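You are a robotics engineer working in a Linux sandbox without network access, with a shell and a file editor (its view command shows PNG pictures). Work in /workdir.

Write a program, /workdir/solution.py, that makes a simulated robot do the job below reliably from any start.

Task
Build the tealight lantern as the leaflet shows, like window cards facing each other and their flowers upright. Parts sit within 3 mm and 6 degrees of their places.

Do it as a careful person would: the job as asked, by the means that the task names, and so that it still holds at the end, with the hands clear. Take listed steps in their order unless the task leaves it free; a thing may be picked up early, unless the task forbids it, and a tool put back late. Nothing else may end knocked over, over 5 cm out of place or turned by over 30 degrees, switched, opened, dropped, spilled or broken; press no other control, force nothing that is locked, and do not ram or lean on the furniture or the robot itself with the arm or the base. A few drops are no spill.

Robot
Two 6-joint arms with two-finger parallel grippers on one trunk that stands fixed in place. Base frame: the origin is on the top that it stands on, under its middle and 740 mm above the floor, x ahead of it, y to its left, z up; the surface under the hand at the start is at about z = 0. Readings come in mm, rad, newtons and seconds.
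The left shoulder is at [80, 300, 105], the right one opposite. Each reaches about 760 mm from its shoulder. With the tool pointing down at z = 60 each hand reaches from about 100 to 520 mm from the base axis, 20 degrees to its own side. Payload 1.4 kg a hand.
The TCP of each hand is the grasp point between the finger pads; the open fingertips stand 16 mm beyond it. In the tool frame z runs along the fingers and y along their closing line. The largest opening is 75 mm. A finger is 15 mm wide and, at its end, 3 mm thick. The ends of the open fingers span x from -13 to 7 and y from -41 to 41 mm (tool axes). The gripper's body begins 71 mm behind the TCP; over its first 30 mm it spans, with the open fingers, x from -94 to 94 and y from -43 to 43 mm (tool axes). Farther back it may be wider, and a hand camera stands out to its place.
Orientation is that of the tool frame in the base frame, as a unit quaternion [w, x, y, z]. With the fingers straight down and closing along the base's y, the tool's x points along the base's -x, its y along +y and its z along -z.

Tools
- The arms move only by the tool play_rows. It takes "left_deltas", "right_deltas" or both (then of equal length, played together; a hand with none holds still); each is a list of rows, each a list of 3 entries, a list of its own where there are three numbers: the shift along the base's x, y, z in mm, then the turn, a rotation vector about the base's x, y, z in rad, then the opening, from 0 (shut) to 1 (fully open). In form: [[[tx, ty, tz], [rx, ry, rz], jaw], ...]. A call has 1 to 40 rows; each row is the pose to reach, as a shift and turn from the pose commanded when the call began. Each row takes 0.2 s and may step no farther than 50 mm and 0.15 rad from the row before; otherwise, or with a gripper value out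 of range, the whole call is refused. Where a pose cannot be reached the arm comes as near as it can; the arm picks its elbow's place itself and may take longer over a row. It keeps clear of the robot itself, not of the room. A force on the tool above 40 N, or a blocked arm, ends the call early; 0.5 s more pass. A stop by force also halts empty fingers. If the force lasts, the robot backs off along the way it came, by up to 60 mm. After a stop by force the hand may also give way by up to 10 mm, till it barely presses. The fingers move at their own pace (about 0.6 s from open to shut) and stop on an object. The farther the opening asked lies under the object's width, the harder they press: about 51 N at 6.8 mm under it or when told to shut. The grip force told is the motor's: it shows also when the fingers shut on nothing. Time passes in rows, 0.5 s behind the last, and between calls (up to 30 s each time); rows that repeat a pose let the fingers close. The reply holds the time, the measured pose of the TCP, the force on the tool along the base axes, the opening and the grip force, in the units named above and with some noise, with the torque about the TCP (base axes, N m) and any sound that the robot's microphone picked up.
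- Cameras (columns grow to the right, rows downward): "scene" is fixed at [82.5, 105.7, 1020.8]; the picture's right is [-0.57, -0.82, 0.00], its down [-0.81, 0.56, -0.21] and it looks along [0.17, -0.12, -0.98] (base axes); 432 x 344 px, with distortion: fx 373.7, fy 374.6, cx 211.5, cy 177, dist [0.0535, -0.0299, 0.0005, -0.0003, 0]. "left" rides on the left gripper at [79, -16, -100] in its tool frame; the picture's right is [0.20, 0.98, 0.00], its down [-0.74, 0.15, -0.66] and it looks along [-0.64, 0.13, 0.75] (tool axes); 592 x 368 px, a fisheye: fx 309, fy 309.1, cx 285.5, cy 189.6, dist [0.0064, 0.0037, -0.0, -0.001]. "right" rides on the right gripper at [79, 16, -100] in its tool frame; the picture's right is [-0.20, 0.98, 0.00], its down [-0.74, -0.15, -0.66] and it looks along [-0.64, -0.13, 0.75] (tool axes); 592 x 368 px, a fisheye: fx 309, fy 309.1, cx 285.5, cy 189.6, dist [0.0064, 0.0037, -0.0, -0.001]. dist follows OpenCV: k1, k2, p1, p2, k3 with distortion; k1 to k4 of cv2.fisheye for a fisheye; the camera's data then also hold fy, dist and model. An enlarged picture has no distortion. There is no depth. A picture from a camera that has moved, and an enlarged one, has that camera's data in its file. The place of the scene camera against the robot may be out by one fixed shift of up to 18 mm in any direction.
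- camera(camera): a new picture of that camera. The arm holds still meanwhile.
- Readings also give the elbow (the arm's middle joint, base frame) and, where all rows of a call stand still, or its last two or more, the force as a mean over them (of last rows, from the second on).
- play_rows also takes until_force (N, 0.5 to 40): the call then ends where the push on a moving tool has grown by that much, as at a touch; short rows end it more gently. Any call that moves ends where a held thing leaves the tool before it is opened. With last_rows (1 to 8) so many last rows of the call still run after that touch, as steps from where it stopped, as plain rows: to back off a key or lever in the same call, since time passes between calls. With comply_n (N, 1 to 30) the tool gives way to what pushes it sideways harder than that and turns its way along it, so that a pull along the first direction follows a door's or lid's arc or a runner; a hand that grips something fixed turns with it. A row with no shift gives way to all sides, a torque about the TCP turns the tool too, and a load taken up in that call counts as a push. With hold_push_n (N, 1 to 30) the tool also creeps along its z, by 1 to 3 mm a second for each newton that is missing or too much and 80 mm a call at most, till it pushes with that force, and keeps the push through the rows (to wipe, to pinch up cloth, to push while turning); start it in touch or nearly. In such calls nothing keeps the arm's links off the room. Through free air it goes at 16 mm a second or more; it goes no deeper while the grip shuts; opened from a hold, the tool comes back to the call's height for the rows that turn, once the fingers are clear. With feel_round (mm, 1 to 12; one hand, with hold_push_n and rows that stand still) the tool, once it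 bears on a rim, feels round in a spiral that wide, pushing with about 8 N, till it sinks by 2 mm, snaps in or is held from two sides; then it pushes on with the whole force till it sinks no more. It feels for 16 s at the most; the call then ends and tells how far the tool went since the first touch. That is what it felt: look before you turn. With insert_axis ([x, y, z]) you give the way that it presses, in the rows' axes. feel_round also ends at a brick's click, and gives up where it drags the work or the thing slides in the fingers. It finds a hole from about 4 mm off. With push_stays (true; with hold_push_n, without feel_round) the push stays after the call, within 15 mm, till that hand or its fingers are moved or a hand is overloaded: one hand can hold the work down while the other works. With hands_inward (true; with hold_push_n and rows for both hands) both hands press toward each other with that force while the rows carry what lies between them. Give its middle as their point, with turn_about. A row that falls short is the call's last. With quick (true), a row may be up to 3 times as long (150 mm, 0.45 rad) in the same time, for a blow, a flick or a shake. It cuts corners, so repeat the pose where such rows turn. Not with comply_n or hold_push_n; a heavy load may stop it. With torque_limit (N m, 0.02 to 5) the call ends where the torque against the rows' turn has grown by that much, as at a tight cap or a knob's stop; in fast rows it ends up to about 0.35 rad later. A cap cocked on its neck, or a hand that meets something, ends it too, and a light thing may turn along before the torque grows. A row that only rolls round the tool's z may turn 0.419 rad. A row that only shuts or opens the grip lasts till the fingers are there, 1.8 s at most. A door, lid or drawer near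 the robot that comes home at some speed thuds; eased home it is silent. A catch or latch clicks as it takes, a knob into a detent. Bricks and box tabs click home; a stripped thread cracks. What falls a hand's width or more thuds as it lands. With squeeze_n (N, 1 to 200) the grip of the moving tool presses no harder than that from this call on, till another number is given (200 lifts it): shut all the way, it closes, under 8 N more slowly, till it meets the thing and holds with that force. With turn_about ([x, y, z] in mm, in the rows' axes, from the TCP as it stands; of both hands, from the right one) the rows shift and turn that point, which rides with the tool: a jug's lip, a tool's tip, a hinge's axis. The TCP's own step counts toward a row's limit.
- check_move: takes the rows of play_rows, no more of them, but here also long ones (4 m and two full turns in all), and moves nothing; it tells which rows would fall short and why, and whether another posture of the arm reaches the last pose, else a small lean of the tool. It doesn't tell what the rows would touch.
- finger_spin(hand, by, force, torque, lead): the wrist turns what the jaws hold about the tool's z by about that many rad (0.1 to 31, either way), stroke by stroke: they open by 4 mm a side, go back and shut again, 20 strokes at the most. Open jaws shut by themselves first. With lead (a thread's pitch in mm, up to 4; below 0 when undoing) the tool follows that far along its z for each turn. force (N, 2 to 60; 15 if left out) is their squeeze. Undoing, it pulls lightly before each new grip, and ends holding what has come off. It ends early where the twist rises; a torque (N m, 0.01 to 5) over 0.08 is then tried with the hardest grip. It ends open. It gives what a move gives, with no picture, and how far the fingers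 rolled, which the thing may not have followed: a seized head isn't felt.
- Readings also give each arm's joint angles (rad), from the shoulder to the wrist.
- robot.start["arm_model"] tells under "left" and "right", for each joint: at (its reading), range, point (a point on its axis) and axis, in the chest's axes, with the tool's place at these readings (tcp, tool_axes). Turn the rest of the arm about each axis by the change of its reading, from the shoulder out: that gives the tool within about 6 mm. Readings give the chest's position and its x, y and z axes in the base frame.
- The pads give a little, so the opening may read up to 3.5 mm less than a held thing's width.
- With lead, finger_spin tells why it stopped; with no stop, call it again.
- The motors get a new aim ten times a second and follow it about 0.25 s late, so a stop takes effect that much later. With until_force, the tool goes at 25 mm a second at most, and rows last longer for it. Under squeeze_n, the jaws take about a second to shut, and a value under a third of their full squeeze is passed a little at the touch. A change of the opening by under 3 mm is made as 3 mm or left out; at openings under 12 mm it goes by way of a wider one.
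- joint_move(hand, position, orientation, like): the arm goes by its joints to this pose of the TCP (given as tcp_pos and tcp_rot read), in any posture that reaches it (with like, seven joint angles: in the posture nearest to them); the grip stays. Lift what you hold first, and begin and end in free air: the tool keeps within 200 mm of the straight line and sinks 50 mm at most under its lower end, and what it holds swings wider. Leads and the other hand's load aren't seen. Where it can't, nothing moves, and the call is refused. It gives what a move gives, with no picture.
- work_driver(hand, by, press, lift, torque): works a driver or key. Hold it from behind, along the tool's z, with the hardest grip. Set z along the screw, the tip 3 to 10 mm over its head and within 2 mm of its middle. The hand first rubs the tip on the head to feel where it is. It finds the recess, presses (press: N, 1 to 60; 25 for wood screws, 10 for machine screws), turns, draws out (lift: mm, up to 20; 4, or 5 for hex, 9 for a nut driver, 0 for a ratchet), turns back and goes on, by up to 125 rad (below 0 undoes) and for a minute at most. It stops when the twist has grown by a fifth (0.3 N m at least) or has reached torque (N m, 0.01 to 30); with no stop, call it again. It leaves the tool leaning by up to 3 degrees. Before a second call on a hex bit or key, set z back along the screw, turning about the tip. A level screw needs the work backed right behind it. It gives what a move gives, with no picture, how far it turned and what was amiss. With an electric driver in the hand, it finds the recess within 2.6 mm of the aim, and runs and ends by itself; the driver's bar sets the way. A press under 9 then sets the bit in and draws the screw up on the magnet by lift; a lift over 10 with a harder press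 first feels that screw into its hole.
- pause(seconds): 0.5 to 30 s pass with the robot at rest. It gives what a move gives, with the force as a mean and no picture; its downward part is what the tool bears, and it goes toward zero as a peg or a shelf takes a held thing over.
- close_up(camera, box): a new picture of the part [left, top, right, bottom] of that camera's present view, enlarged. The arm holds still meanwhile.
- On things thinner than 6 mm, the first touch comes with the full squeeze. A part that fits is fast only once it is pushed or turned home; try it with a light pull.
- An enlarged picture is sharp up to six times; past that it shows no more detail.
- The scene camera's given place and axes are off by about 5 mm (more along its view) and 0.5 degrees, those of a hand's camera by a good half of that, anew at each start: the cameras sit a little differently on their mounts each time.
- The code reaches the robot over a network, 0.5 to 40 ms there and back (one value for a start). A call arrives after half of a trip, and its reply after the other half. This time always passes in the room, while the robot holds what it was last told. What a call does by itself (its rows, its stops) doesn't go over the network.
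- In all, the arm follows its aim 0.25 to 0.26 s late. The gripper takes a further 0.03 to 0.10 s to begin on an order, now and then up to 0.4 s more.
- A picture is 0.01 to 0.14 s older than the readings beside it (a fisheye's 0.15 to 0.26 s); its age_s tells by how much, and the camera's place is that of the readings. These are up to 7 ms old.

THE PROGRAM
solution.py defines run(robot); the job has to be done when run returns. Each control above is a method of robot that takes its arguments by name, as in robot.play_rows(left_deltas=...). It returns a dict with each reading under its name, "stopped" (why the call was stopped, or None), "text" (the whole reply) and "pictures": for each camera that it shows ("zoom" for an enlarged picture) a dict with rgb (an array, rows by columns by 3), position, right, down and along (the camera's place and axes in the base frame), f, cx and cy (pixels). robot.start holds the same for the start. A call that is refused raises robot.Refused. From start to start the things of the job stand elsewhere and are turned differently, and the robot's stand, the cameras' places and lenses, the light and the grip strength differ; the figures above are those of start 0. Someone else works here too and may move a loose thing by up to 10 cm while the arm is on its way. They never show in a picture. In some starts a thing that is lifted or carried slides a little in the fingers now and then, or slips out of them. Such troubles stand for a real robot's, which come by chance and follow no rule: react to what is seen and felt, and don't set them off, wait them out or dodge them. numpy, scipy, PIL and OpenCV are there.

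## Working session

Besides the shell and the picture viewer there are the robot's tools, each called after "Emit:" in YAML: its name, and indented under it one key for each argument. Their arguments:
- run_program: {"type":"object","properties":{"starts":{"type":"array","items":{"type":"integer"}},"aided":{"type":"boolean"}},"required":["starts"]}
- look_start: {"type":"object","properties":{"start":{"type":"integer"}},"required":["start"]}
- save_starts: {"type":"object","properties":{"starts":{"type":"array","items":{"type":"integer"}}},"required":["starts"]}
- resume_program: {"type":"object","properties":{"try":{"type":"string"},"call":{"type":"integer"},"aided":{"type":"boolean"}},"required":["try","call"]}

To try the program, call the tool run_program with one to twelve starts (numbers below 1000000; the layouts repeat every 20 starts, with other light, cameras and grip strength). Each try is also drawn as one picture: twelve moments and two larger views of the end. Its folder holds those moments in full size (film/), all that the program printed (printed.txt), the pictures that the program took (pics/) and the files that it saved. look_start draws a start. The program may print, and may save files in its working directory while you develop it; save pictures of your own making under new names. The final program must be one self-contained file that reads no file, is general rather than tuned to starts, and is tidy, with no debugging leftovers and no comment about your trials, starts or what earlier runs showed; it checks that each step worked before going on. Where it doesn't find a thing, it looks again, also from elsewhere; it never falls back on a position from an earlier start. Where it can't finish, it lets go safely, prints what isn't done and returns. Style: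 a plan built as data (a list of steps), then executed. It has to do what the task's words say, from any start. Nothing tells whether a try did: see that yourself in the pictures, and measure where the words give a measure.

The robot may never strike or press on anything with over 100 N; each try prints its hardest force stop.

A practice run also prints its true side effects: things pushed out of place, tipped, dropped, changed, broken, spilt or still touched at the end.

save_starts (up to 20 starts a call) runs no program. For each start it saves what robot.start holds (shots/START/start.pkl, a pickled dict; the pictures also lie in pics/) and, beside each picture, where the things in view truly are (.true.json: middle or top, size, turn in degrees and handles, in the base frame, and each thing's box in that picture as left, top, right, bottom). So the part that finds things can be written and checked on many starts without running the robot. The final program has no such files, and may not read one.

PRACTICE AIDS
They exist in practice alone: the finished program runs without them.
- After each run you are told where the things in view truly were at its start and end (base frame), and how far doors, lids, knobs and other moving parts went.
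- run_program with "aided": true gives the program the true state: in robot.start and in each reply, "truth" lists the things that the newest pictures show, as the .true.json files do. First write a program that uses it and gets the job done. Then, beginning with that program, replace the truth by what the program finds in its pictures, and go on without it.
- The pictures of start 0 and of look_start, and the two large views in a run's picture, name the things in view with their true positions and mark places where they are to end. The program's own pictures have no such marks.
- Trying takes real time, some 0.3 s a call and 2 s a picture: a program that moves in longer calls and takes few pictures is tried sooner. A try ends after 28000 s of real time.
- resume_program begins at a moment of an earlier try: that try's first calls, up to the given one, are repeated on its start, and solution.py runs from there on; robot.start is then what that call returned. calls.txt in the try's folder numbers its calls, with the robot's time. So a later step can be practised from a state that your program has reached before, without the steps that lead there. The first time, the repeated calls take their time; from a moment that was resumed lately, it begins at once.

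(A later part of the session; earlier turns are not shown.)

```bash
cd /workdir && ls && ls src tools && wc -l src/*.py && cat src/a_geom.py src/b_shapes.py src/c_kit.py
```

```text
__pycache__
pics
runs
shots
solution.py
src
start0
tools
src:
a_geom.py
b_shapes.py
c_kit.py
d_belief.py
e_sight.py
f_arm.py
g_world.py
h_route.py
i_find.py
j_pick.py
k_place.py
m_plan.py
x_dev.py
x_exp1.py
x_exp2.py
x_exp3.py
x_exp4.py
x_exp5.py
x_exp6.py
x_exp7.py
x_rig.py

tools:
brief.py
build.sh
common.py
fake.py
fing.py
geo.py
geo1.py
geo2.py
kin1.py
kin2.py
mont.py
odd.py
pul.py
quant.py
reach.py
sol_012.py
sol_013.py
state.py
stiff.py
sub.py
  132 src/a_geom.py
  119 src/b_shapes.py
   67 src/c_kit.py
  161 src/d_belief.py
  215 src/e_sight.py
  152 src/f_arm.py
  105 src/g_world.py
  105 src/h_route.py
  141 src/i_find.py
  127 src/j_pick.py
  172 src/k_place.py
   23 src/m_plan.py
   60 src/x_dev.py
   63 src/x_exp1.py
   42 src/x_exp2.py
   33 src/x_exp3.py
    5 src/x_exp4.py
   18 src/x_exp5.py
   14 src/x_exp6.py
   16 src/x_exp7.py
   27 src/x_rig.py
 1797 total
import functools
import itertools
import math
from collections import namedtuple

import cv2
import numpy as np
from scipy.sparse.csgraph import dijkstra
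from scipy.spatial.distance import cdist
from scipy.spatial.transform import Rotation

# ---------------------------------------------------------------- poses (4 x 4, mm)

X, Y, Z = np.eye(3)
DEG = math.pi / 180
HANDS = ("left", "right")


def rot(vector):
    return cv2.Rodrigues(np.asarray(vector, float))[0]


def rotvec(matrix):
    return Rotation.from_matrix(matrix).as_rotvec()


def pose(position=(0, 0, 0), rotation=None):
    T = np.eye(4)
    T[:3, 3] = position
    if rotation is not None:
        T[:3, :3] = rotation
    return T


def flat_pose(x, y, z, yaw=0.0):
    return pose((x, y, z), rot(Z * yaw))


def inverse(T):
    return pose(-T[:3, :3].T @ T[:3, 3], T[:3, :3].T)


def apply(T, points):
    return np.asarray(points, float) @ T[:3, :3].T + T[:3, 3]


def shifted(T, shift):
    return pose(T[:3, 3] + shift, T[:3, :3])


def nudged(T, step):
    """T shifted by step[:3] and turned about its own origin by step[3:], in world axes."""
    return pose(T[:3, 3] + step[:3], rot(step[3:]) @ T[:3, :3])


def difference(goal, T):
    """The step for which nudged(T, step) is goal."""
    return np.r_[goal[:3, 3] - T[:3, 3], rotvec(goal[:3, :3] @ T[:3, :3].T)]


def norm(vector):
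    return float(np.linalg.norm(vector))


def unit(vector):
    return vector / np.maximum(np.linalg.norm(vector, axis=-1, keepdims=True), 1e-12)


def yaw_of(T):
    return math.atan2(T[1, 0] - T[0, 1], T[0, 0] + T[1, 1])


def tilt_of(T):
    return math.acos(np.clip(T[2, 2], -1, 1))


def wrap(angle, period=2 * math.pi):
    return (angle + period / 2) % period - period / 2


def tool_pose(position, heading, lean):
    """Fingers down, then leaned so that they point towards the heading; they close across it."""
    return pose(position, rot(Z * heading) @ rot(-Y * lean) @ np.diag([-1.0, 1.0, -1.0]))


# ---------------------------------------------------------------- kinematics

class Chain:
    """The six joints of one arm, from the model that the robot gives."""

    def __init__(self, model, chest):
        self.used = [i for i, axis in enumerate(model["axis"]) if any(axis)]
        self.at = np.array(model["at"])[self.used]
        self.low, self.high = np.array(model["range"])[self.used].T
        self.points = apply(chest, np.array(model["point"])[self.used])
        self.axes = unit(np.array(model["axis"])[self.used] @ chest[:3, :3].T)
        axes = Rotation.from_matrix(np.array(model["tool_axes"]).T).as_matrix()
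        self.tool = chest @ pose(model["tcp"], axes)

    def frames(self, q):
        """The tool's pose, and a point and the axis of each joint."""
        R, p = np.eye(3), np.zeros(3)
        points, axes = np.empty((6, 3)), np.empty((6, 3))
        for j in range(6):
            points[j], axes[j] = R @ self.points[j] + p, R @ self.axes[j]
            R = R @ rot(self.axes[j] * (q[j] - self.at[j]))
            p = points[j] - R @ self.points[j]
        return pose(p, R) @ self.tool, points, axes

    def forward(self, q):
        return self.frames(q)[0]

    def jacobian(self, q):
        T, points, axes = self.frames(q)
        return T, np.vstack([np.cross(axes, T[:3, 3] - points).T, axes.T])

    def solve(self, goal, seed=None, margin=0.0):
        """Joint angles for a tool pose that keep a margin to their ends, or None."""
        q = np.array(self.at if seed is None else seed, float)
        weight = np.array([1, 1, 1, 200, 200, 200.0])
        for _ in range(40):
            T, J = self.jacobian(q)
            error, J = difference(goal, T) * weight, J * weight[:, None]
            if norm(error) < 0.005:
                return q if self.slack(q) >= margin else None
            step = np.linalg.solve(J.T @ J + 4.0 * np.eye(6), J.T @ error)
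            q = np.clip(q + step * min(1.0, 0.5 / np.abs(step).max()), self.low - 0.3, self.high + 0.3)
        return None

    def slack(self, q):
        return min((q - self.low).min(), (self.high - q).min())


# ---------------------------------------------------------------- shapes of the kit

# Rough colours of a surface that faces up and of one that faces sideways.
PAINT = {
    "room": ((210, 192, 172), (195, 180, 165)),
    "board": ((68, 81, 100), (40, 47, 60)),
    "stone": ((150, 136, 118), (76, 70, 63)),
    "shade": ((42, 38, 33), (42, 38, 33)),
    "white": ((235, 218, 195), (178, 165, 150)),
    "cream": ((240, 224, 200), (140, 130, 116)),
    "wood": ((212, 172, 120), (148, 116, 78)),
    "groove": ((75, 60, 40), (75, 60, 40)),
    "cherry": ((212, 58, 60), (60, 8, 14)),
    "rose": ((212, 160, 160), (138, 98, 106)),
    "rose inside": ((135, 88, 86), (122, 78, 80)),
    "green": ((96, 120, 100), (42, 58, 46)),
    "brass": ((220, 166, 70), (92, 72, 20)),
    "tulip": ((225, 135, 160), (170, 82, 114)),
    "daisy": ((140, 180, 135), (82, 124, 88)),
    "robot": ((52, 48, 44), (52, 48, 44)),
}


def rectangle(width, depth, z, x=0.0, y=0.0):
    return np.array([[x + a * width / 2, y + b * depth / 2, z] for a, b in ((1, 1), (-1, 1), (-1, -1), (1, -1))])


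def circle(radius, z, x=0.0, sides=32):
    angles = np.arange(sides) * 2 * math.pi / sides
    radius *= 1 + (math.pi / sides) ** 2 / 3
    return np.c_[x + radius * np.cos(angles), radius * np.sin(angles), np.full(sides, z)]


class Solid:
    """A convex body between a lower and an upper outline, with convex hollows cut out of it.

    shown names the edges to look for: t(op), b(ottom), s(ides); bevel is their radius. An edge is a row of
    its two ends, the normals of its two faces, its bevel, and whether it begins a line of its own."""

    def __init__(self, lower, upper, paint, shown="tbs", bevel=0.0, hollows=()):
        self.corners = np.vstack([lower, upper])
        self.paint, self.hollows = np.array(PAINT[paint], float), hollows
        next_lower, next_upper = np.roll(lower, -1, 0), np.roll(upper, -1, 0)
        sides = unit(np.cross(next_lower - lower + next_upper - upper, upper - lower + next_upper - next_lower))
        self.normals = np.vstack([sides, Z, -Z])
        self.offsets = (self.corners @ self.normals.T).max(0)
        count = len(lower)
        up = np.tile(Z, (count, 1))
        kinds = {"t": (upper, next_upper, sides, up), "b": (lower, next_lower, sides, -up),
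                 "s": (lower, upper, sides, np.roll(sides, 1, 0))}
        edges = [np.c_[np.hstack(kinds[kind]), np.full(count, bevel), (np.arange(count) == 0) | (count == 4) | (kind == "s")]
                 for kind in shown]
        inside_out = np.r_[[1] * 6, [-1] * 3, [1] * 5]
        self.edges = np.vstack([np.empty((0, 14))] + edges + [hollow.edges * inside_out for hollow in hollows])

    def span(self, origin, rays):
        """Where rays enter and leave, and through which faces."""
        slope = rays @ self.normals.T
        slope[np.abs(slope) < 1e-9] = 1e-9
        reach = (self.offsets - self.normals @ origin) / slope
        entering, leaving = np.where(slope < 0, reach, -np.inf), np.where(slope > 0, reach, np.inf)
        return entering.max(1), leaving.min(1), entering.argmax(1), leaving.argmin(1)

    def shade(self, facing_up):
        return self.paint[1] + np.clip(facing_up, 0, 1)[:, None] * (self.paint[0] - self.paint[1])

    def cast(self, origin, rays):
        """The depth (inf for a miss) and the colour that each ray meets."""
        near, far, face, _ = self.span(origin, rays)
        colour = self.shade(self.normals[face, 2])
        for hollow in self.hollows:
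            start, end, _, wall = hollow.span(origin, rays)
            inside = (start <= near + 1e-3) & (near < end)
            near = np.where(inside, end + 1e-3, near)
            colour[inside] = hollow.shade(-hollow.normals[wall[inside], 2])
        return np.where((near < far) & (near > 0), near, np.inf), colour

    def distance(self, points):
        """A lower bound of the distance to points outside, below zero inside."""
        gap = (points @ self.normals.T - self.offsets).max(1)
        for hollow in self.hollows:
            gap = np.maximum(gap, -(points @ hollow.normals[:-2].T - hollow.offsets[:-2]).max(1))
        return gap


def block(width, depth, bottom, top, paint, x=0.0, y=0.0, **more):
    return Solid(rectangle(width, depth, bottom, x, y), rectangle(width, depth, top, x, y), paint, **more)


def drum(radius, bottom, top, paint, x=0.0, **more):
    return Solid(circle(radius, bottom, x), circle(radius, top, x), paint, **more)


class Shape:
    def __init__(self, *solids):
        self.solids = solids
        self.edges = np.vstack([solid.edges for solid in solids])
        self.corners = np.vstack([solid.corners for solid in solids])
        self.low, self.high = self.corners.min(0), self.corners.max(0)
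        self.middle = (self.low + self.high) / 2
        self.radius = norm(self.high - self.middle)
        self.bounds = block(*(self.high - self.low)[:2], self.low[2], self.high[2], "room", *self.middle[:2])

    def beads(self):
        """Small spheres (x, y, z, radius) along the edges."""
        points = np.vstack([np.linspace(edge[:3], edge[3:6], int(norm(edge[3:6] - edge[:3]) / 6) + 2) for edge in self.edges])
        points = np.vstack([self.corners, points])
        _, first = np.unique(np.floor(points / 9), axis=0, return_index=True)
        return np.c_[points[first], np.full(len(first), 2.0)]

    def distance(self, points):
        gap = self.bounds.distance(points)
        near = gap < 70
        if near.any():
            gap[near] = np.min([solid.distance(points[near]) for solid in self.solids], axis=0)
        return gap


CORNERS = ((1, 1), (-1, 1), (-1, -1), (1, -1))
BOARD_TOP, BASE_HEIGHT, RECESS_FLOOR, HOLDER_FLOOR = 8.0, 20.0, 14.6, 5.0
PITCH, TENON, POST_LENGTH, CARD_HEIGHT, CARD_WIDTH = 42.0, 12.0, 120.0, 94.0, 75.0
BASE_ON_BOARD = pose((-35, 0, BOARD_TOP))
POST_STANDS = [(-35 + 40 * a, 140 * b) for a, b in CORNERS]
CARD_STANDS = [(-67.5 + 32.5 * a, 255 * b) for a, b in CORNERS]
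STAND_FLOOR, STAND_TOP = 10.0, 22.0

SHAPES = {
    "board": Shape(block(320, 780, 0, BOARD_TOP, "board"),
                   *[block(28, 28, BOARD_TOP, STAND_TOP, "wood", *place, bevel=0.3) for place in POST_STANDS],
                   *[block(18, 84, BOARD_TOP, STAND_TOP, "wood", *place, bevel=0.3) for place in CARD_STANDS]),
    "base": Shape(block(116, 116, 0, BASE_HEIGHT, "stone", hollows=[
        drum(26, RECESS_FLOOR, BASE_HEIGHT, "stone", shown="t"),
        *[block(8.7, 8.7, 6, BASE_HEIGHT, "shade", a * PITCH, b * PITCH, shown="t") for a, b in CORNERS]])),
    "holder": Shape(drum(24.9, 0, 26, "rose", hollows=[drum(21.7, HOLDER_FLOOR, 26, "rose inside", shown="t")])),
    "tealight": Shape(drum(18.8, 0, 16, "cherry")),
    "post": Shape(block(8, 8, 0, TENON, "wood", bevel=0.7, shown="bs"),
                  block(8, 8, TENON, POST_LENGTH - TENON, "groove", shown=""),
                  block(8, 8, POST_LENGTH - TENON, POST_LENGTH, "wood", bevel=0.7, shown="ts"),
                  *[block(6.5, 6.5, TENON, POST_LENGTH - TENON, "white", a * 4.75, b * 4.75, bevel=0.7) for a, b in CORNERS]),
    "tulip card": Shape(block(2, CARD_WIDTH, 0, CARD_HEIGHT, "tulip")),
    "daisy card": Shape(block(2, CARD_WIDTH, 0, CARD_HEIGHT, "daisy")),
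    "frame": Shape(block(104, 104, 1, 13, "cream", hollows=[
        block(62, 62, 1, 13, "cream", shown="tb"),
        *[block(9.3, 9.3, 1, 13, "shade", a * PITCH, b * PITCH, shown="t") for a, b in CORNERS]])),
    "roof": Shape(block(112, 112, 8, 11.2, "green", shown="t"),
                  Solid(rectangle(112, 112, 11.2), rectangle(28, 28, 38.6), "green", shown="s"),
                  drum(11.2, 38.6, 57, "brass", shown="bs"),
                  Solid(circle(12.8, 57), circle(2, 61), "brass", shown="bs"),
                  block(60, 60, 0, 8, "groove", shown="")),
}
SHAPES["card"] = SHAPES["tulip card"]
CARDS = ("tulip card", "daisy card")
LEAFLET = Shape(Solid(rectangle(220, 640, 0, 285), rectangle(82, 640, 270, 354), "room", shown=""))
ROOM = Shape(block(3000, 3000, -40, 0, "room", shown=""), drum(48, 0, 130, "robot", 5, shown=""),
             drum(30, 0, 900, "robot", -5, shown=""))

# Cross-sections of a finger in the tool's frame: z, back x, front x, inner y, outer y.
FINGER = np.array([(-55, -66, 7.3, 3, 23), (-34, -47, 7.3, 1.3, 15.2), (-6, -23, 6.6, -0.2, 5.4),
                   (8, -10.2, 7, -0.6, 3.3), (16, -4, 6, -0.3, 2.2)])
FULL_OPENING = 75.0


@functools.cache
def gripper_shape(opening):
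    solids = [block(104, max(90, opening + 50), -100, -55, "robot", -44, shown=""),
              block(60, 60, -200, -100, "robot", -44, shown=""), block(100, 50, -140, -112, "robot", 40, shown="")]
    for side in (1, -1):
        cuts = [rectangle(front - back, outer - inner, z, (back + front) / 2, side * (opening + inner + outer) / 2)
                for z, back, front, inner, outer in FINGER]
        solids += [Solid(lower, upper, "robot", shown) for lower, upper, shown in zip(cuts, cuts[1:], ("", "s", "s", "st"))]
    return Shape(*solids)


@functools.cache
def gripper_spheres(opening):
    """Spheres (x, y, z, radius) that fill the gripper, in the tool's frame."""
    spheres = [(x, y, -78, 25) for x in (-74, -44, -14) for y in (-24, 0, 24)] + [(-44, 0, z, 36) for z in (-120, -155, -190)]
    for z in (14.5, 11, 7, 2, -4, -11, -20, -31, -44, -58):
        back, front, inner, outer = (np.interp(z, FINGER[:, 0], column) for column in FINGER.T[1:])
        radius = (outer - inner) / 2 + 0.5
        spheres += [(x, side * (opening + inner + outer) / 2, z, radius) for side in (1, -1)
                    for x in np.linspace(back + radius, front - radius, 3 if z > 5 else 5)]
    return np.array(spheres)
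```

```bash
cd /workdir && cat src/d_belief.py src/e_sight.py
```

```text
# ---------------------------------------------------------------- what is known, and how well

class Belief:
    """All small unknowns (errors of the arms, places of the things) as one Gaussian. It is also the fixed ground."""

    pose = np.eye(4)

    def __init__(self):
        self.mean, self.cov = np.zeros(0), np.zeros((0, 0))

    def jacobian(self, point):
        return np.zeros((6, len(self.mean)))

    def learn(self, link, reference, seen, information, pull=0.0):
        """Take in that link lies at the pose seen, given that reference is where it is now believed to be."""
        relative, prior = inverse(reference.pose) @ seen, self.mean
        for _ in range(2):
            T = link.pose
            G = link.jacobian(T[:3, 3]) - reference.jacobian(T[:3, 3])
            gain = self.cov @ G.T @ np.linalg.inv(np.eye(6) + information @ G @ self.cov @ G.T)
            error = difference(reference.pose @ relative, T) + G @ (self.mean - prior)
            self.mean = prior + gain @ (information @ error + pull)
        self.cov = self.cov - gain @ information @ G @ self.cov
        self.cov = (self.cov + self.cov.T) / 2

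    def doubt(self, link, reference, point):
        """The covariance of link's pose against reference, about a point."""
        G = link.jacobian(point) - reference.jacobian(point)
        return G @ self.cov @ G.T


class Unknown:
    """Six entries of the belief."""

    def __init__(self, belief, sigma=0.0, mean=0.0):
        self.belief, self.index = belief, len(belief.mean) + np.arange(6)
        belief.mean = np.r_[belief.mean, np.zeros(6) + mean]
        belief.cov = np.pad(belief.cov, (0, 6))
        self.loosen(sigma)

    @property
    def value(self):
        return self.belief.mean[self.index]

    def loosen(self, sigma):
        self.belief.cov[self.index, self.index] += np.square(sigma)

    def forget(self, sigma, keep=0.0):
        self.belief.mean[self.index] *= keep
        self.belief.cov[self.index] *= keep
        self.belief.cov[:, self.index] *= keep
        self.loosen(np.multiply(sigma, math.sqrt(1 - keep ** 2)))


class Link:
    """A pose that hangs on a parent, known but for a small step about a pivot."""

    def __init__(self, belief, parent, local, sigma, pivot=None):
        self.error = Unknown(belief)
        self.attach(parent, local, sigma, pivot)

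    def attach(self, parent, local, sigma, pivot=None):
        self.parent, self.pivot = parent, local if pivot is None else pivot
        self.rest = inverse(self.pivot) @ local
        self.error.forget(sigma)

    @property
    def local(self):
        step = self.error.value
        return self.pivot @ pose(step[:3], rot(step[3:])) @ self.rest

    @property
    def pose(self):
        return self.parent.pose @ self.local

    def jacobian(self, point):
        """How the belief's entries shift a point that rides on this link, and turn it."""
        G, pivot = self.parent.jacobian(point), self.parent.pose @ self.pivot
        shift, turn = self.error.index[:3], self.error.index[3:]
        G[:3, shift] = G[3:, turn] = pivot[:3, :3]
        G[:3, turn] = np.cross(pivot[:3, :3].T, point - apply(pivot, self.error.value[:3])).T
        return G


class Body(Link):
    """A thing with a shape. play is how far it may have moved unseen; share is how much of it the last look found."""

    def __init__(self, belief, name, shape):
        super().__init__(belief, belief, np.eye(4), 0.0)
        self.name, self.shape = name, shape
        self.known, self.play, self.share = False, np.zeros(6), 0.0

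    def put(self, parent, local, sigma=0.0, play=np.zeros(6), pivot=None):
        self.attach(parent, local, sigma, pivot)
        self.known, self.play = True, np.array(play)

    @property
    def middle(self):
        return apply(self.pose, self.shape.middle)


class Tool:
    """Where a hand truly is: its joints as read, with their offsets, sag and backlash, on a stand that is a little off."""

    MASSES = np.array([1.47, 0.98, 0.47, 0.4, 0.6])
    SLOP = np.array([1.5, 0.8, 0.8, 0.8, 1.2, 1.5]) * 1e-3

    def __init__(self, belief, chain):
        self.chain = chain
        self.stand = Link(belief, belief, np.eye(4), (7, 7, 7, 0.008, 0.02, 0.005), pose(chain.points[0]))
        self.offset = Unknown(belief, 0.03)
        self.sag = Unknown(belief, np.array([0, 1, 1, 2, 4, 4]) * 1e-3, np.array([0, 0.5, 1, 4, 8, 4]) * 1e-3)
        self.backlash = Unknown(belief, 1e-3, np.array([2.5, 0.6, 0.6, 0.6, 1.5, 2]) * 1e-3)
        self.slop = Unknown(belief, self.SLOP)
        self.read = self.load = self.side = np.zeros(6)

    def set_reading(self, read, moved):
        """Note new joint angles, and for each joint the way it moved last (0 if it stayed)."""
        self.slop.forget(self.SLOP, math.exp(-np.abs(read - self.read).max() / 0.1))
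        self.slop.loosen(0.7e-3 * (moved != 0) + 0.5 * np.abs(self.backlash.value) * (moved * self.side < 0))
        self.read, self.side, self.load = read, np.where(moved, moved, self.side), self.load_at(read)

    def load_at(self, joints):
        """The torque of the arm's weight on each joint, N m."""
        T, points, axes = self.chain.frames(joints)
        centres = np.vstack([(points[1:4] + points[2:5]) / 2, points[5], apply(T, (-44, 0, -90))])
        moments = [self.MASSES[max(j - 1, 0):] @ (centres[max(j - 1, 0):] - points[j]) for j in range(6)]
        return (np.cross(moments, -Z) * axes).sum(1) * 9.81e-3

    def reading_for(self, joints, side):
        return joints - self.offset.value - self.sag.value * self.load_at(joints) + self.backlash.value * side - self.slop.value

    @property
    def joints(self):
        return self.read + self.offset.value + self.sag.value * self.load - self.backlash.value * self.side + self.slop.value

    @property
    def pose(self):
        return self.pose_at(self.joints)

    def pose_at(self, joints):
        return self.stand.pose @ self.chain.forward(joints)

    def solve(self, goal, seed=None, margin=0.0):
        """The true joint angles for a true pose, or None if the motors would come too near their ends."""
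        joints = self.chain.solve(inverse(self.stand.pose) @ goal, seed, -1.0)
        return joints if joints is not None and self.chain.slack(joints - self.offset.value) >= margin else None

    def motion(self, point):
        """How each joint shifts a point that rides on the tool, and turns it."""
        stand, (_, points, axes) = self.stand.pose, self.chain.frames(self.joints)
        axes = axes @ stand[:3, :3].T
        return np.vstack([np.cross(axes, point - apply(stand, points)).T, axes.T])

    def jacobian(self, point):
        G, J = self.stand.jacobian(point), self.motion(point)
        for unknown, factor in ((self.offset, 1), (self.slop, 1), (self.sag, self.load), (self.backlash, -self.side)):
            G[:, unknown.index] = J * factor
        return G


# ---------------------------------------------------------------- seeing

OPPONENT = np.array([[1 / 3, 1 / 3, 1 / 3], [0.9, 0, -0.9], [-0.65, 1.3, -0.65]]).T
Marks = namedtuple("Marks", "points pixels normals contrast lines")
Match = namedtuple("Match", "pose information pull score share")


class Picture:
    """A fisheye or pinhole picture, in brightness and two opponent colours."""

    def __init__(self, data):
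        self.size = np.array(data["rgb"].shape[1::-1])
        self.focal = np.array([data["f"], data.get("fy", data["f"])])
        self.centre = np.array([data["cx"], data["cy"]]) - 0.5
        self.fisheye = data["dist"] if data.get("model") == "fisheye" else None
        axes = np.array([data["right"], data["down"], data["along"]]).T
        self.place = pose(data["position"], Rotation.from_matrix(axes).as_matrix())
        self.colours = cv2.GaussianBlur((data["rgb"] @ OPPONENT).astype(np.float32), (0, 0), 0.7)

    def bend(self, angle):
        return angle * (1 + sum(k * angle ** (2 * i + 2) for i, k in enumerate(self.fisheye)))

    def project(self, points):
        if self.fisheye is None:
            return points[:, :2] / np.maximum(points[:, 2:], 1e-3) * self.focal + self.centre
        radius = np.hypot(points[:, 0], points[:, 1]) + 1e-9
        scale = self.bend(np.minimum(np.arctan2(radius, points[:, 2]), 1.5)) / radius
        return points[:, :2] * scale[:, None] * self.focal + self.centre

    def rays(self, pixels):
        flat = (pixels - self.centre) / self.focal
        if self.fisheye is None:
            return unit(np.c_[flat, np.ones(len(flat))])
        angle = radius = np.hypot(*flat.T) + 1e-9
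        for _ in range(4):
            angle = angle * radius / self.bend(angle)
        return np.c_[flat * (np.sin(angle) / radius)[:, None], np.cos(angle)]

    def holds(self, pixels):
        return ((pixels > 3) & (pixels < self.size - 4)).all(1)

    def sample(self, pixels):
        return cv2.remap(self.colours, pixels.astype(np.float32), None, cv2.INTER_LINEAR, borderMode=cv2.BORDER_REPLICATE)

    def steps(self, marks, reach, leniency=0.0):
        """Colour steps across each mark, pixel by pixel: their exact offsets, and how like the expected step they are.

        Any clear step counts as much as leniency at least."""
        offsets = np.arange(-reach - 2, reach + 3)
        across = marks.pixels[:, None] + offsets[:, None] * marks.normals[:, None]
        along = (marks.normals[:, ::-1] * (1, -1))[:, None]
        profile = sum(self.sample(across + k * along) for k in (-1.5, 0, 1.5)) / 3
        change = profile[:, 2:] - profile[:, :-2]
        size, change = np.linalg.norm(change, axis=2), change[:, 1:-1]
        before, here, after = size[:, :-2], size[:, 1:-1], size[:, 2:]
        wanted = (change * unit(marks.contrast)[:, None]).sum(2)
        strength = np.clip((wanted - 3) / (0.25 * np.linalg.norm(marks.contrast, axis=1, keepdims=True)), 0, 1)
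        likeness = np.clip((wanted / (here + 1e-6) - 0.3) / 0.4, 0, 1)
        quality = np.maximum(strength * likeness, leniency * np.clip((here - 4) / 8, 0, 1))
        fraction = np.clip(0.5 * (before - after) / np.minimum(before - 2 * here + after, -1e-6), -0.5, 0.5)
        glare = 0.23 * np.tanh(change[:, :, 0] / 20)
        return offsets[2:-2] + fraction + glare, quality * ((here > before) & (here >= after))


def cast(scene, origin, rays):
    """The depth and the colour that rays meet in a scene of (shape, pose)."""
    depth, colour = np.full(len(rays), np.inf), np.tile(np.array(PAINT["room"][0], float), (len(rays), 1))
    for shape, T in scene:
        start, ways = (origin - T[:3, 3]) @ T[:3, :3], rays @ T[:3, :3]
        near, far, _, _ = shape.bounds.span(start, ways)
        some = np.nonzero((near < far) & (far > 0) & (near < depth))[0]
        for solid in shape.solids if len(some) else ():
            hit, paint = solid.cast(start, ways[some])
            nearer = hit < depth[some]
            depth[some[nearer]], colour[some[nearer]] = hit[nearer], paint[nearer]
    return depth, colour


def outline(picture, camera, shape, T, others):
    """Marks along the edges of a shape that should show in a picture, with the colour step expected across each."""
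    M = inverse(camera) @ T
    eye, edges = inverse(M)[:3, 3], shape.edges
    starts, spans = edges[:, :3], edges[:, 3:6] - edges[:, :3]
    towards = eye - starts - spans / 2
    fronts = np.c_[(edges[:, 6:9] * towards).sum(1), (edges[:, 9:12] * towards).sum(1)] > 0
    lengths = np.linalg.norm(np.cross(spans, towards), axis=1) / (towards ** 2).sum(1) * picture.focal[0]
    counts = np.ceil(np.minimum(lengths / 4, 1.5 * np.sqrt(lengths))).astype(int) * fronts.any(1)
    edge = np.repeat(np.arange(len(edges)), counts)
    corners = starts[edge] + np.concatenate([(np.arange(n) + 0.5) / max(n, 1) for n in counts])[:, None] * spans[edge]
    inside = picture.holds(picture.project(apply(M, corners)))
    edge, corners = edge[inside], corners[inside]

    ways, outward = unit(spans[edge]), edges[edge, 6:9] + edges[edge, 9:12]
    grazing = unit(np.cross(ways, eye - corners))
    grazing *= np.sign((grazing * outward).sum(1))[:, None]
    points = corners + edges[edge, 12:13] * (np.where(fronts[edge].all(1)[:, None], unit(outward), grazing) - outward)
    pixels = picture.project(apply(M, points))
    normals = unit(picture.project(apply(M, points + 0.1 * ways)) - pixels)[:, ::-1] * (-1, 1)

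    sharp = picture.project(apply(M, corners))
    rays = picture.rays(np.vstack([sharp, sharp - 1.8 * normals, sharp + 1.8 * normals])) @ camera[:3, :3].T
    depth, colour = cast([(shape, T)] + others, camera[:3, 3], rays)
    _, before, after = np.split(colour, 3)
    contrast = (after - before) @ OPPONENT
    shown = (depth[:len(edge)] > np.linalg.norm(corners - eye, axis=1) - 1.0) & (np.linalg.norm(contrast, axis=1) > 22)
    lines = np.cumsum(edges[:, 13]).astype(int)[edge]
    return Marks(apply(T, points[shown]), pixels[shown], normals[shown], contrast[shown], lines[shown])


def mark_jacobian(picture, camera, marks, origin):
    """How a step of the body about origin moves each mark across its edge, in pixels."""
    seen = apply(inverse(camera), marks.points)
    slope = np.transpose([((picture.project(seen + 0.01 * axis) - marks.pixels) * marks.normals).sum(1) / 0.01
                          for axis in camera[:3, :3]])
    return np.c_[slope, np.cross(marks.points - origin, slope)]


def search_step(J, quality, doubt, chance):
    """The step, within the doubt, that puts most marks on colour steps (cross-entropy search)."""
    reach, rows = quality.shape[1] // 2, np.arange(len(J))
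    root = np.linalg.cholesky(doubt)
    mean, cov = np.zeros(6), 1.5 * np.eye(6)
    for _ in range(8):
        tries = mean + chance.standard_normal((300, 6)) @ np.linalg.cholesky(cov).T
        moves = tries @ (J @ root).T
        blur = max(1.0, 0.35 * np.median(moves.std(0)))
        merit = np.minimum(cv2.GaussianBlur(quality, (0, 1), blur, borderType=cv2.BORDER_CONSTANT) * blur * 2.5, 1)
        merit[:, [0, -1]] = 0
        score = merit[rows, np.clip(np.rint(moves).astype(int) + reach, 0, 2 * reach)].mean(1) - 0.002 * (tries ** 2).sum(1)
        best = tries[np.argsort(-score)[:30]]
        mean, cov = best.mean(0), 0.7 * (best - mean).T @ (best - mean) / len(best) + 0.2 * cov
    return root @ mean


def evidence(J, offsets, weights, lines):
    """The information in the marks' offsets, where the marks of one line share an error."""
    rows, weights = np.c_[J, offsets], weights / 0.6 ** 2
    member = (lines == np.unique(lines)[:, None]).astype(float)
    shared = 0.2 ** 2 + 0.1 ** 2 * (member @ (J[:, :3] ** 2).sum(1)) / member.sum(1)
    sums = member @ (rows * weights[:, None])
    total = rows.T @ (rows * weights[:, None]) - sums.T @ (sums / (member @ weights + 1 / shared)[:, None])
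    return total[:6, :6], total[:6, 6]


def match_shape(picture, camera, shape, expected, doubt, others, leniency=0.0):
    """Fit a shape's edges to a picture, near an expected pose. None if too little of it is in view."""
    doubt = doubt + np.diag([1e-4] * 3 + [1e-8] * 3)
    firmness, chance = np.linalg.inv(doubt), np.random.default_rng(0)
    T, leeway, found = expected, doubt, None
    for _ in range(4):
        marks = outline(picture, camera, shape, T, others)
        if len(marks.lines) < 12:
            return None
        J = mark_jacobian(picture, camera, marks, T[:3, 3])
        spread = np.percentile(np.sqrt(((J @ leeway) * J).sum(1)), 90)
        offsets, quality = picture.steps(marks, int(min(4 + 3 * spread, 90)), leniency)
        step = search_step(J, quality, leeway, chance) if spread > 1.2 else np.zeros(6)
        rows = np.arange(len(J))
        tolerance = np.hypot(0.8, 0.2 * np.linalg.norm(J[:, :3], axis=1))[:, None]
        for widening in (2.0, 1.5, 1.2, 1.0):
            weights = quality * np.exp(-0.5 * ((offsets - (J @ step)[:, None]) / (tolerance * widening)) ** 2)
            best = weights.argmax(1)
            information, pull = evidence(J, offsets[rows, best], weights[rows, best], marks.lines)
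            step = np.linalg.solve(information + firmness, pull + firmness @ difference(expected, T))
        score = np.minimum(2 * weights[rows, best], 1).sum()
        found = Match(T, information, pull, score, score / len(rows))
        moved = np.percentile(np.abs(J @ step), 90)
        if moved < 1.5:
            break
        T, leeway = nudged(T, step), leeway * min(0.3 * moved / spread, 0.5) ** 2
    return found


def edge_field(colours, contrast):
    """At each pixel, the direction of a colour step like the contrast, as long as 1 where it is clear."""
    slopes = np.stack([cv2.Sobel(colours, cv2.CV_32F, *order, scale=1 / 8) for order in ((1, 0), (0, 1))], axis=2)
    field = (slopes * unit(contrast)[:, :, None]).sum(3)
    size = np.linalg.norm(field, axis=2)
    likeness = np.clip((size / (np.linalg.norm(slopes, axis=(2, 3)) + 1e-6) - 0.4) / 0.4, 0, 1)
    strength = np.clip(size / (0.15 * np.linalg.norm(contrast, axis=2) + 1), 0, 1)
    return (unit(field) * (likeness * strength)[:, :, None]).astype(np.float32)


def likely_places(picture, camera, shape, floor, reach, turns, backdrop):
    """Poses, within reach (x, y) of the pose floor, at which the picture shows an outline like the shape's top."""
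    top, cell = shape.solids[0], 2.0
    level = top.corners[:, 2].max()

    def grid(half_x, half_y):
        x, y = np.meshgrid(np.arange(-half_x, half_x + 1, cell), np.arange(-half_y, half_y + 1, cell))
        return np.c_[x.ravel(), y.ravel(), np.full(x.size, level)], x.shape

    rim = 2 * math.ceil(shape.radius / 2) + 4
    points, size = grid(reach[0] + rim, reach[1] + rim)
    points = apply(floor, points)
    pixels = picture.project(apply(inverse(camera), points))
    behind = cast(backdrop, camera[:3, 3], unit(points - camera[:3, 3]))[1]
    field = edge_field(picture.sample(pixels.reshape(*size, 2)), ((top.paint[0] - behind) @ OPPONENT).reshape(*size, 3))
    field *= picture.holds(pixels).reshape(*size, 1)

    points, size = grid(rim, rim)
    scores = []
    for turn in turns:
        filled = np.clip(0.5 - top.distance(points @ rot(Z * turn) - Z * 1.5) / cell, 0, 1).reshape(size).astype(np.float32)
        template = np.dstack(np.gradient(cv2.GaussianBlur(filled, (0, 0), 1.0))[::-1])
        scores.append(cv2.matchTemplate(field, template, cv2.TM_CCORR) / np.linalg.norm(template, axis=2).sum())
    score, turn = np.max(scores, axis=0), np.argmax(scores, axis=0)
    places = []
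    while len(places) < 4 and score.max() > 0.15:
        row, column = np.unravel_index(score.argmax(), score.shape)
        places.append(floor @ flat_pose(column * cell - reach[0], row * cell - reach[1], 0, turns[turn[row, column]]))
        cv2.circle(score, (int(column), int(row)), 8, 0.0, -1)
    return places
```

```bash
cd /workdir && cat src/f_arm.py src/g_world.py
```

```text
# ---------------------------------------------------------------- an arm

SHOULDER = np.eye(6)[1]


class Trouble(Exception):
    """A step did not work."""


class Slipped(Trouble):
    """A part is no longer in the fingers."""


def between(start, end, count):
    return [start + (end - start) * (i + 1) / count for i in range(count)]


class Arm:
    """One arm with its gripper and camera. Its joints stick, so their aims lead them by a lag that is learnt on the way.

    FRICTION and DROOP add to that lag for each N m on a joint."""

    JITTER = (0.05, 0.05, 0.05, 7e-4, 7e-4, 3e-4)
    TAP_GAIN = 0.38
    FRICTION = np.array([0, 2.1, 2.1, 7, 0, 0]) * 1e-3
    DROOP = np.array([0, 0.45, 0.7, 0, 0, 0]) * 1e-3

    def __init__(self, world, side):
        start, belief = world.robot.start, world.belief
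        self.world, self.side = world, side
        self.chain = Chain(start["arm_model"][side], pose(start["chest position"], np.transpose(start["chest axes"])))
        self.aim = np.array(start[side + "_joint angles"])[self.chain.used]
        self.commanded = self.chain.forward(self.aim)
        self.tool = Tool(belief, self.chain)
        self.lens = Picture(start["pictures"][side])
        self.mount = Link(belief, self.tool, inverse(self.commanded) @ self.lens.place, [2.2] * 3 + [0.005] * 3)
        self.camera = Link(belief, self.mount, np.eye(4), self.JITTER)
        self.gripper = Body(belief, side + " gripper", None)
        self.gripper.put(self.tool, np.eye(4), (0.5, 0.3, 0.5, 0.006, 0.01, 0.006))
        self.lag = {sign: np.array([6, 4.5, 6, 9, 12.5, 11]) * 1e-3 for sign in (1, -1)}
        self.breakaway = {sign: np.array([0, 0, 0, 3, 6, 5]) * 1e-3 for sign in self.lag}
        self.opening = self.jaw = FULL_OPENING
        self.driven, self.held = np.zeros(6), None
        self.note(start)

    def note(self, reply):
        read = np.array(reply[self.side + "_joint angles"])[self.chain.used]
        change = read - self.tool.read
        moved = np.where(self.driven, self.driven, np.sign(change) * (np.abs(change) > 1.5e-3))
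        if moved.any():
            self.tool.set_reading(np.where(moved, read, self.tool.read), moved)
        self.driven = np.zeros(6)
        self.opening = reply[self.side + "_opening"]
        self.gripper.shape = gripper_shape(round(self.opening * 2) / 2)

    def spheres(self, joints, opening, load=None):
        """Spheres (x, y, z, radius) that fill the arm at these joint angles, with those of a load in the tool's frame."""
        T, points, _ = self.chain.frames(joints)
        eye = self.mount.pivot[:3, 3]
        stalk = [(*eye + (4, 0, -6), 23)] + [(*point, 14) for point in np.linspace((0, 0, -128), eye + (-20, 0, -20), 4)]
        riding = np.vstack([gripper_spheres(round(opening)), stalk] + ([] if load is None else [load]))
        links = np.vstack([np.linspace(a, b, n, endpoint=False) for a, b, n in zip(points, points[1:], (1, 7, 7, 2, 2))])
        centres = apply(self.tool.stand.pose, np.vstack([apply(T, riding[:, :3]), links[2:]]))
        return np.c_[centres, np.r_[riding[:, 3], np.full(len(links) - 2, 44)]]

    @property
    def load(self):
        return None if self.held is None else np.c_[apply(self.held.local, self.held.shape.beads[:, :3]), self.held.shape.beads[:, 3]]

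    def lead(self, way, load):
        return np.where(way > 0, self.lag[1], -self.lag[-1]) + way * self.FRICTION * np.abs(load) - self.DROOP * load

    def jump(self, T):
        """Go by the joints to a pose as the robot reads it; afterwards the commanded pose is known exactly."""
        x, y, z, w = Rotation.from_matrix(T[:3, :3]).as_quat()
        self.world.call("joint_move", hand=self.side, position=T[:3, 3].tolist(), orientation=[w, x, y, z])
        self.commanded, self.aim = T, self.chain.solve(T, self.tool.read, -1.0)

    def play(self, aims, way=np.zeros(6), **options):
        """Send one row for each of the joints' aims, more where a row would be too long. Tells whether all were played."""
        poses, last = [self.commanded], self.aim
        for aim in aims:
            step = difference(self.chain.forward(aim), poses[-1])
            poses += [self.chain.forward(q) for q in between(last, aim, int(max(norm(step[:3]) / 46, norm(step[3:]) / 0.14)) + 1)]
            last = aim
        for first in range(1, len(poses), 40):
            steps = [difference(T, self.commanded) for T in poses[first:first + 40]]
            rows = [[step[:3].tolist(), step[3:].tolist(), self.jaw / FULL_OPENING] for step in steps]
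            self.driven = way
            reply = self.world.call("play_rows", **{self.side + "_deltas": rows}, **options)
            if reply["stopped"] or any("out of reach" in key for key in reply):
                self.jump(self.chain.forward(self.at_ease))
                self.check_grip()
                return False
            self.commanded = poses[first + len(steps) - 1]
        self.aim = last
        self.check_grip()
        return True

    def check_grip(self):
        if self.held and self.opening < max(HOLDS[self.held.name].width - 6, 0.5):
            raise Slipped(f"the {self.held.name} is not in the fingers")

    def follow(self, path, free=True, **options):
        """Take the joints through true angles, one row each. In free air, learn from where they come to rest."""
        aims, way, reached = [self.aim], np.zeros(6), self.tool.joints
        for joints in path:
            go = np.sign(joints - reached) * (np.abs(joints - reached) > 1e-3)
            way, reached = np.where(go, go, way), np.where(go, joints, reached)
            aims.append(np.where(go, self.tool.reading_for(joints, way) + self.lead(way, self.tool.load_at(joints)), aims[-1]))
        done = self.play(aims[1:] + aims[-1:] * 2, way, **options)
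        short = np.clip(way * (self.aim - self.lead(way, self.tool.load) - self.tool.read), -0.008, 0.008)
        for sign in self.lag if done and free else ():
            self.lag[sign] = np.clip(self.lag[sign] + 0.4 * short * (way == sign), -0.004, 0.022)
        return done

    def line(self, goal):
        """Joint angles along the straight way of the tool to a true pose, about 2 mm apart."""
        start, path = self.tool.pose, [self.tool.joints]
        step = difference(goal, start)
        for part in between(0 * step, step, int(max(norm(step[:3]) / 2, norm(step[3:]) / 0.01)) + 1):
            path.append(self.tool.solve(nudged(start, part), path[-1], -0.02))
            if path[-1] is None:
                raise Trouble(f"the {self.side} arm cannot reach that far")
        return path[1:]

    def slide(self, goal, pace=3, **options):
        """Move the tool straight to a true pose; a pace of 1 is 10 mm a second."""
        return self.follow(self.line(goal)[::-pace][::-1], **options)

    @property
    def at_ease(self):
        """The aims under which the joints stay where they are with no strain."""
        return self.tool.read + (self.lag[1] - self.lag[-1]) / 2 - self.DROOP * self.tool.load

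    def tap(self, change):
        """Turn joints by a few thousandths of a radian each, with one short pull."""
        way = np.sign(change)
        pull = self.lead(way, self.tool.load) + np.where(way > 0, self.breakaway[1], -self.breakaway[-1]) + change / self.TAP_GAIN
        self.play([np.where(way, self.tool.read + pull, self.at_ease), self.at_ease, self.at_ease], way)
        say('    pull', pull[3:] * way[3:] ** 2 * 1e3, self.lead(way, self.tool.load)[3:] * 1e3, self.side)

    def learn_tap(self, wanted, achieved):
        for sign, breakaway in self.breakaway.items():
            breakaway += np.clip(0.5 * sign * (wanted - achieved) / self.TAP_GAIN, -0.003, 0.003) * (wanted * sign > 0)
            breakaway.clip(-0.012, 0.018, out=breakaway)

    def set_jaw(self, opening, rows=1, **options):
        self.jaw = float(np.clip(opening, 0, FULL_OPENING))
        self.play([self.aim] * rows, **options)


# ---------------------------------------------------------------- the things on the table, and looking at them

LYING = np.array([1, 1, 0.03, 4e-4, 4e-4, 0.015])
TURNS = {"holder": 0, "tealight": 0, "base": 4, "post": 4, "frame": 4, "roof": 4, "tulip card": 2, "daisy card": 2}


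class World:
    def __init__(self, robot):
        self.robot, self.belief = robot, Belief()
        self.arms = [Arm(self, side) for side in HANDS]
        self.bodies = []
        self.base, self.board = self.add("base"), self.add("board")
        self.loose = [self.add(name) for name in ("holder", "tealight", "frame", "roof")]
        self.room, self.leaflet = self.add("room", ROOM), self.add("leaflet", LEAFLET)
        self.room.put(self.belief, np.eye(4))

    def add(self, name, shape=None):
        self.bodies.append(Body(self.belief, name, shape or SHAPES[name]))
        return self.bodies[-1]

    def named(self, name):
        return [body for body in self.bodies if body.name == name]

    def other(self, arm):
        return self.arms[arm is self.arms[0]]

    def call(self, control, **arguments):
        try:
            reply = getattr(self.robot, control)(**arguments)
        except self.robot.Refused as refusal:
            raise Trouble(f"a move was refused ({refusal})") from refusal
        for arm in self.arms:
            arm.note(reply)
        return reply

    def scene(self, *without):
        return [(body.shape, body.pose) for body in [arm.gripper for arm in self.arms] + self.bodies
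                if body.known and body not in without]

    def snap(self, arm, points=None):
        """A picture by the hand's camera: all it sees, or an enlargement round some points."""
        if points is None:
            return Picture(self.robot.camera(camera=arm.side)["pictures"][arm.side])
        size = arm.lens.size
        pixels = np.clip(arm.lens.project(apply(inverse(arm.camera.pose), points)), 0, size)
        width = int(np.clip(np.ptp(pixels, axis=0).max() + 24, 100, size.min()))
        left, top = (int(v) for v in np.clip((pixels.min(0) + pixels.max(0) - width) / 2, 0, size - width))
        return Picture(self.robot.close_up(camera=arm.side, box=[left, top, left + width, top + width])["pictures"]["zoom"])

    def is_shaded(self, body):
        """Whether a hand is so near a part that its faces may show in other shades than usual."""
        hands = apply(inverse(body.pose), [arm.tool.pose[:3, 3] for arm in self.arms])
        return body.name in TURNS and body.shape.bounds.distance(hands).min() < 50

    def match(self, arm, picture, body, play=0.0):
        T = body.pose
        slack = body.jacobian(T[:3, 3])[:, body.error.index] * play
        doubt = self.belief.doubt(body, arm.camera, T[:3, 3]) + slack @ slack.T
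        return match_shape(picture, arm.camera.pose, body.shape, T, doubt, self.scene(body), 0.45 * self.is_shaded(body))

    def fit(self, arm, picture, body, thorough=False):
        """Find a body in a picture near where it is expected; thorough also tries farther off, in case it has moved."""
        best, slack = self.match(arm, picture, body), 0.0
        for play in (body.play, 3 * body.play) if thorough and best and body.play.any() else ():
            wider = self.match(arm, picture, body, play)
            if wider and wider.share > max(best.share + 0.04, 0.55) and wider.score > best.score + 4:
                best, slack = wider, play
            if best.share > 0.7:
                break
        body.share = best.share if best else None
        if best and best.share > (0.45 if thorough or not body.play.any() else 0.62):
            body.error.loosen(slack)
            self.belief.learn(body, arm.camera, best.pose, best.information, best.pull)

    def observe(self, arm, picture, focus=()):
        arm.camera.error.forget(arm.JITTER)
        anchors = [self.base, self.board]
        for body in [arm.gripper] * (arm.held is None and picture.fisheye is not None) + anchors + [
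                body for body in self.bodies if body not in anchors and len(body.shape.edges)]:
            if body.known:
                self.fit(arm, picture, body, body in focus)

    def look(self, arm, focus=(), points=None):
        picture = self.snap(arm, points)
        self.observe(arm, picture, focus)
        return picture

    def spot(self, arm, picture, body, floor, reach):
        """The pose at which a picture shows a body lying within reach of the pose floor, or None."""
        camera, matches = arm.camera.pose, []
        backdrop = [(Shape(self.board.shape.solids[0]), shifted(floor, -Z * BOARD_TOP))]
        others = self.scene(body) + ([] if self.board.known else backdrop)
        turns = np.arange(-45, 45, 6) * DEG if TURNS[body.name] else [0.0]
        for T in likely_places(picture, camera, body.shape, floor, reach, turns, backdrop):
            middle = apply(T, body.shape.middle)
            if any(shape.bounds.distance(apply(inverse(place), [middle]))[0] < 5 for shape, place in others
                   if shape in SHAPES.values() and shape is not self.board.shape):
                continue
            sigma = np.array([4, 4, 3, 0.05, 0.05, 0.06 * bool(TURNS[body.name])])
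            ray = np.r_[unit(middle - camera[:3, 3]), 0, 0, 0]
            depth = ray @ self.belief.doubt(arm.camera, self.board if self.board.known else self.belief, middle) @ ray
            matches.append(match_shape(picture, camera, body.shape, T, np.diag(sigma ** 2) + 4 * depth * np.outer(ray, ray), others))
        return max((m for m in matches if m and m.share > 0.6 and m.score > 20), key=lambda m: m.share * m.score, default=None)
```

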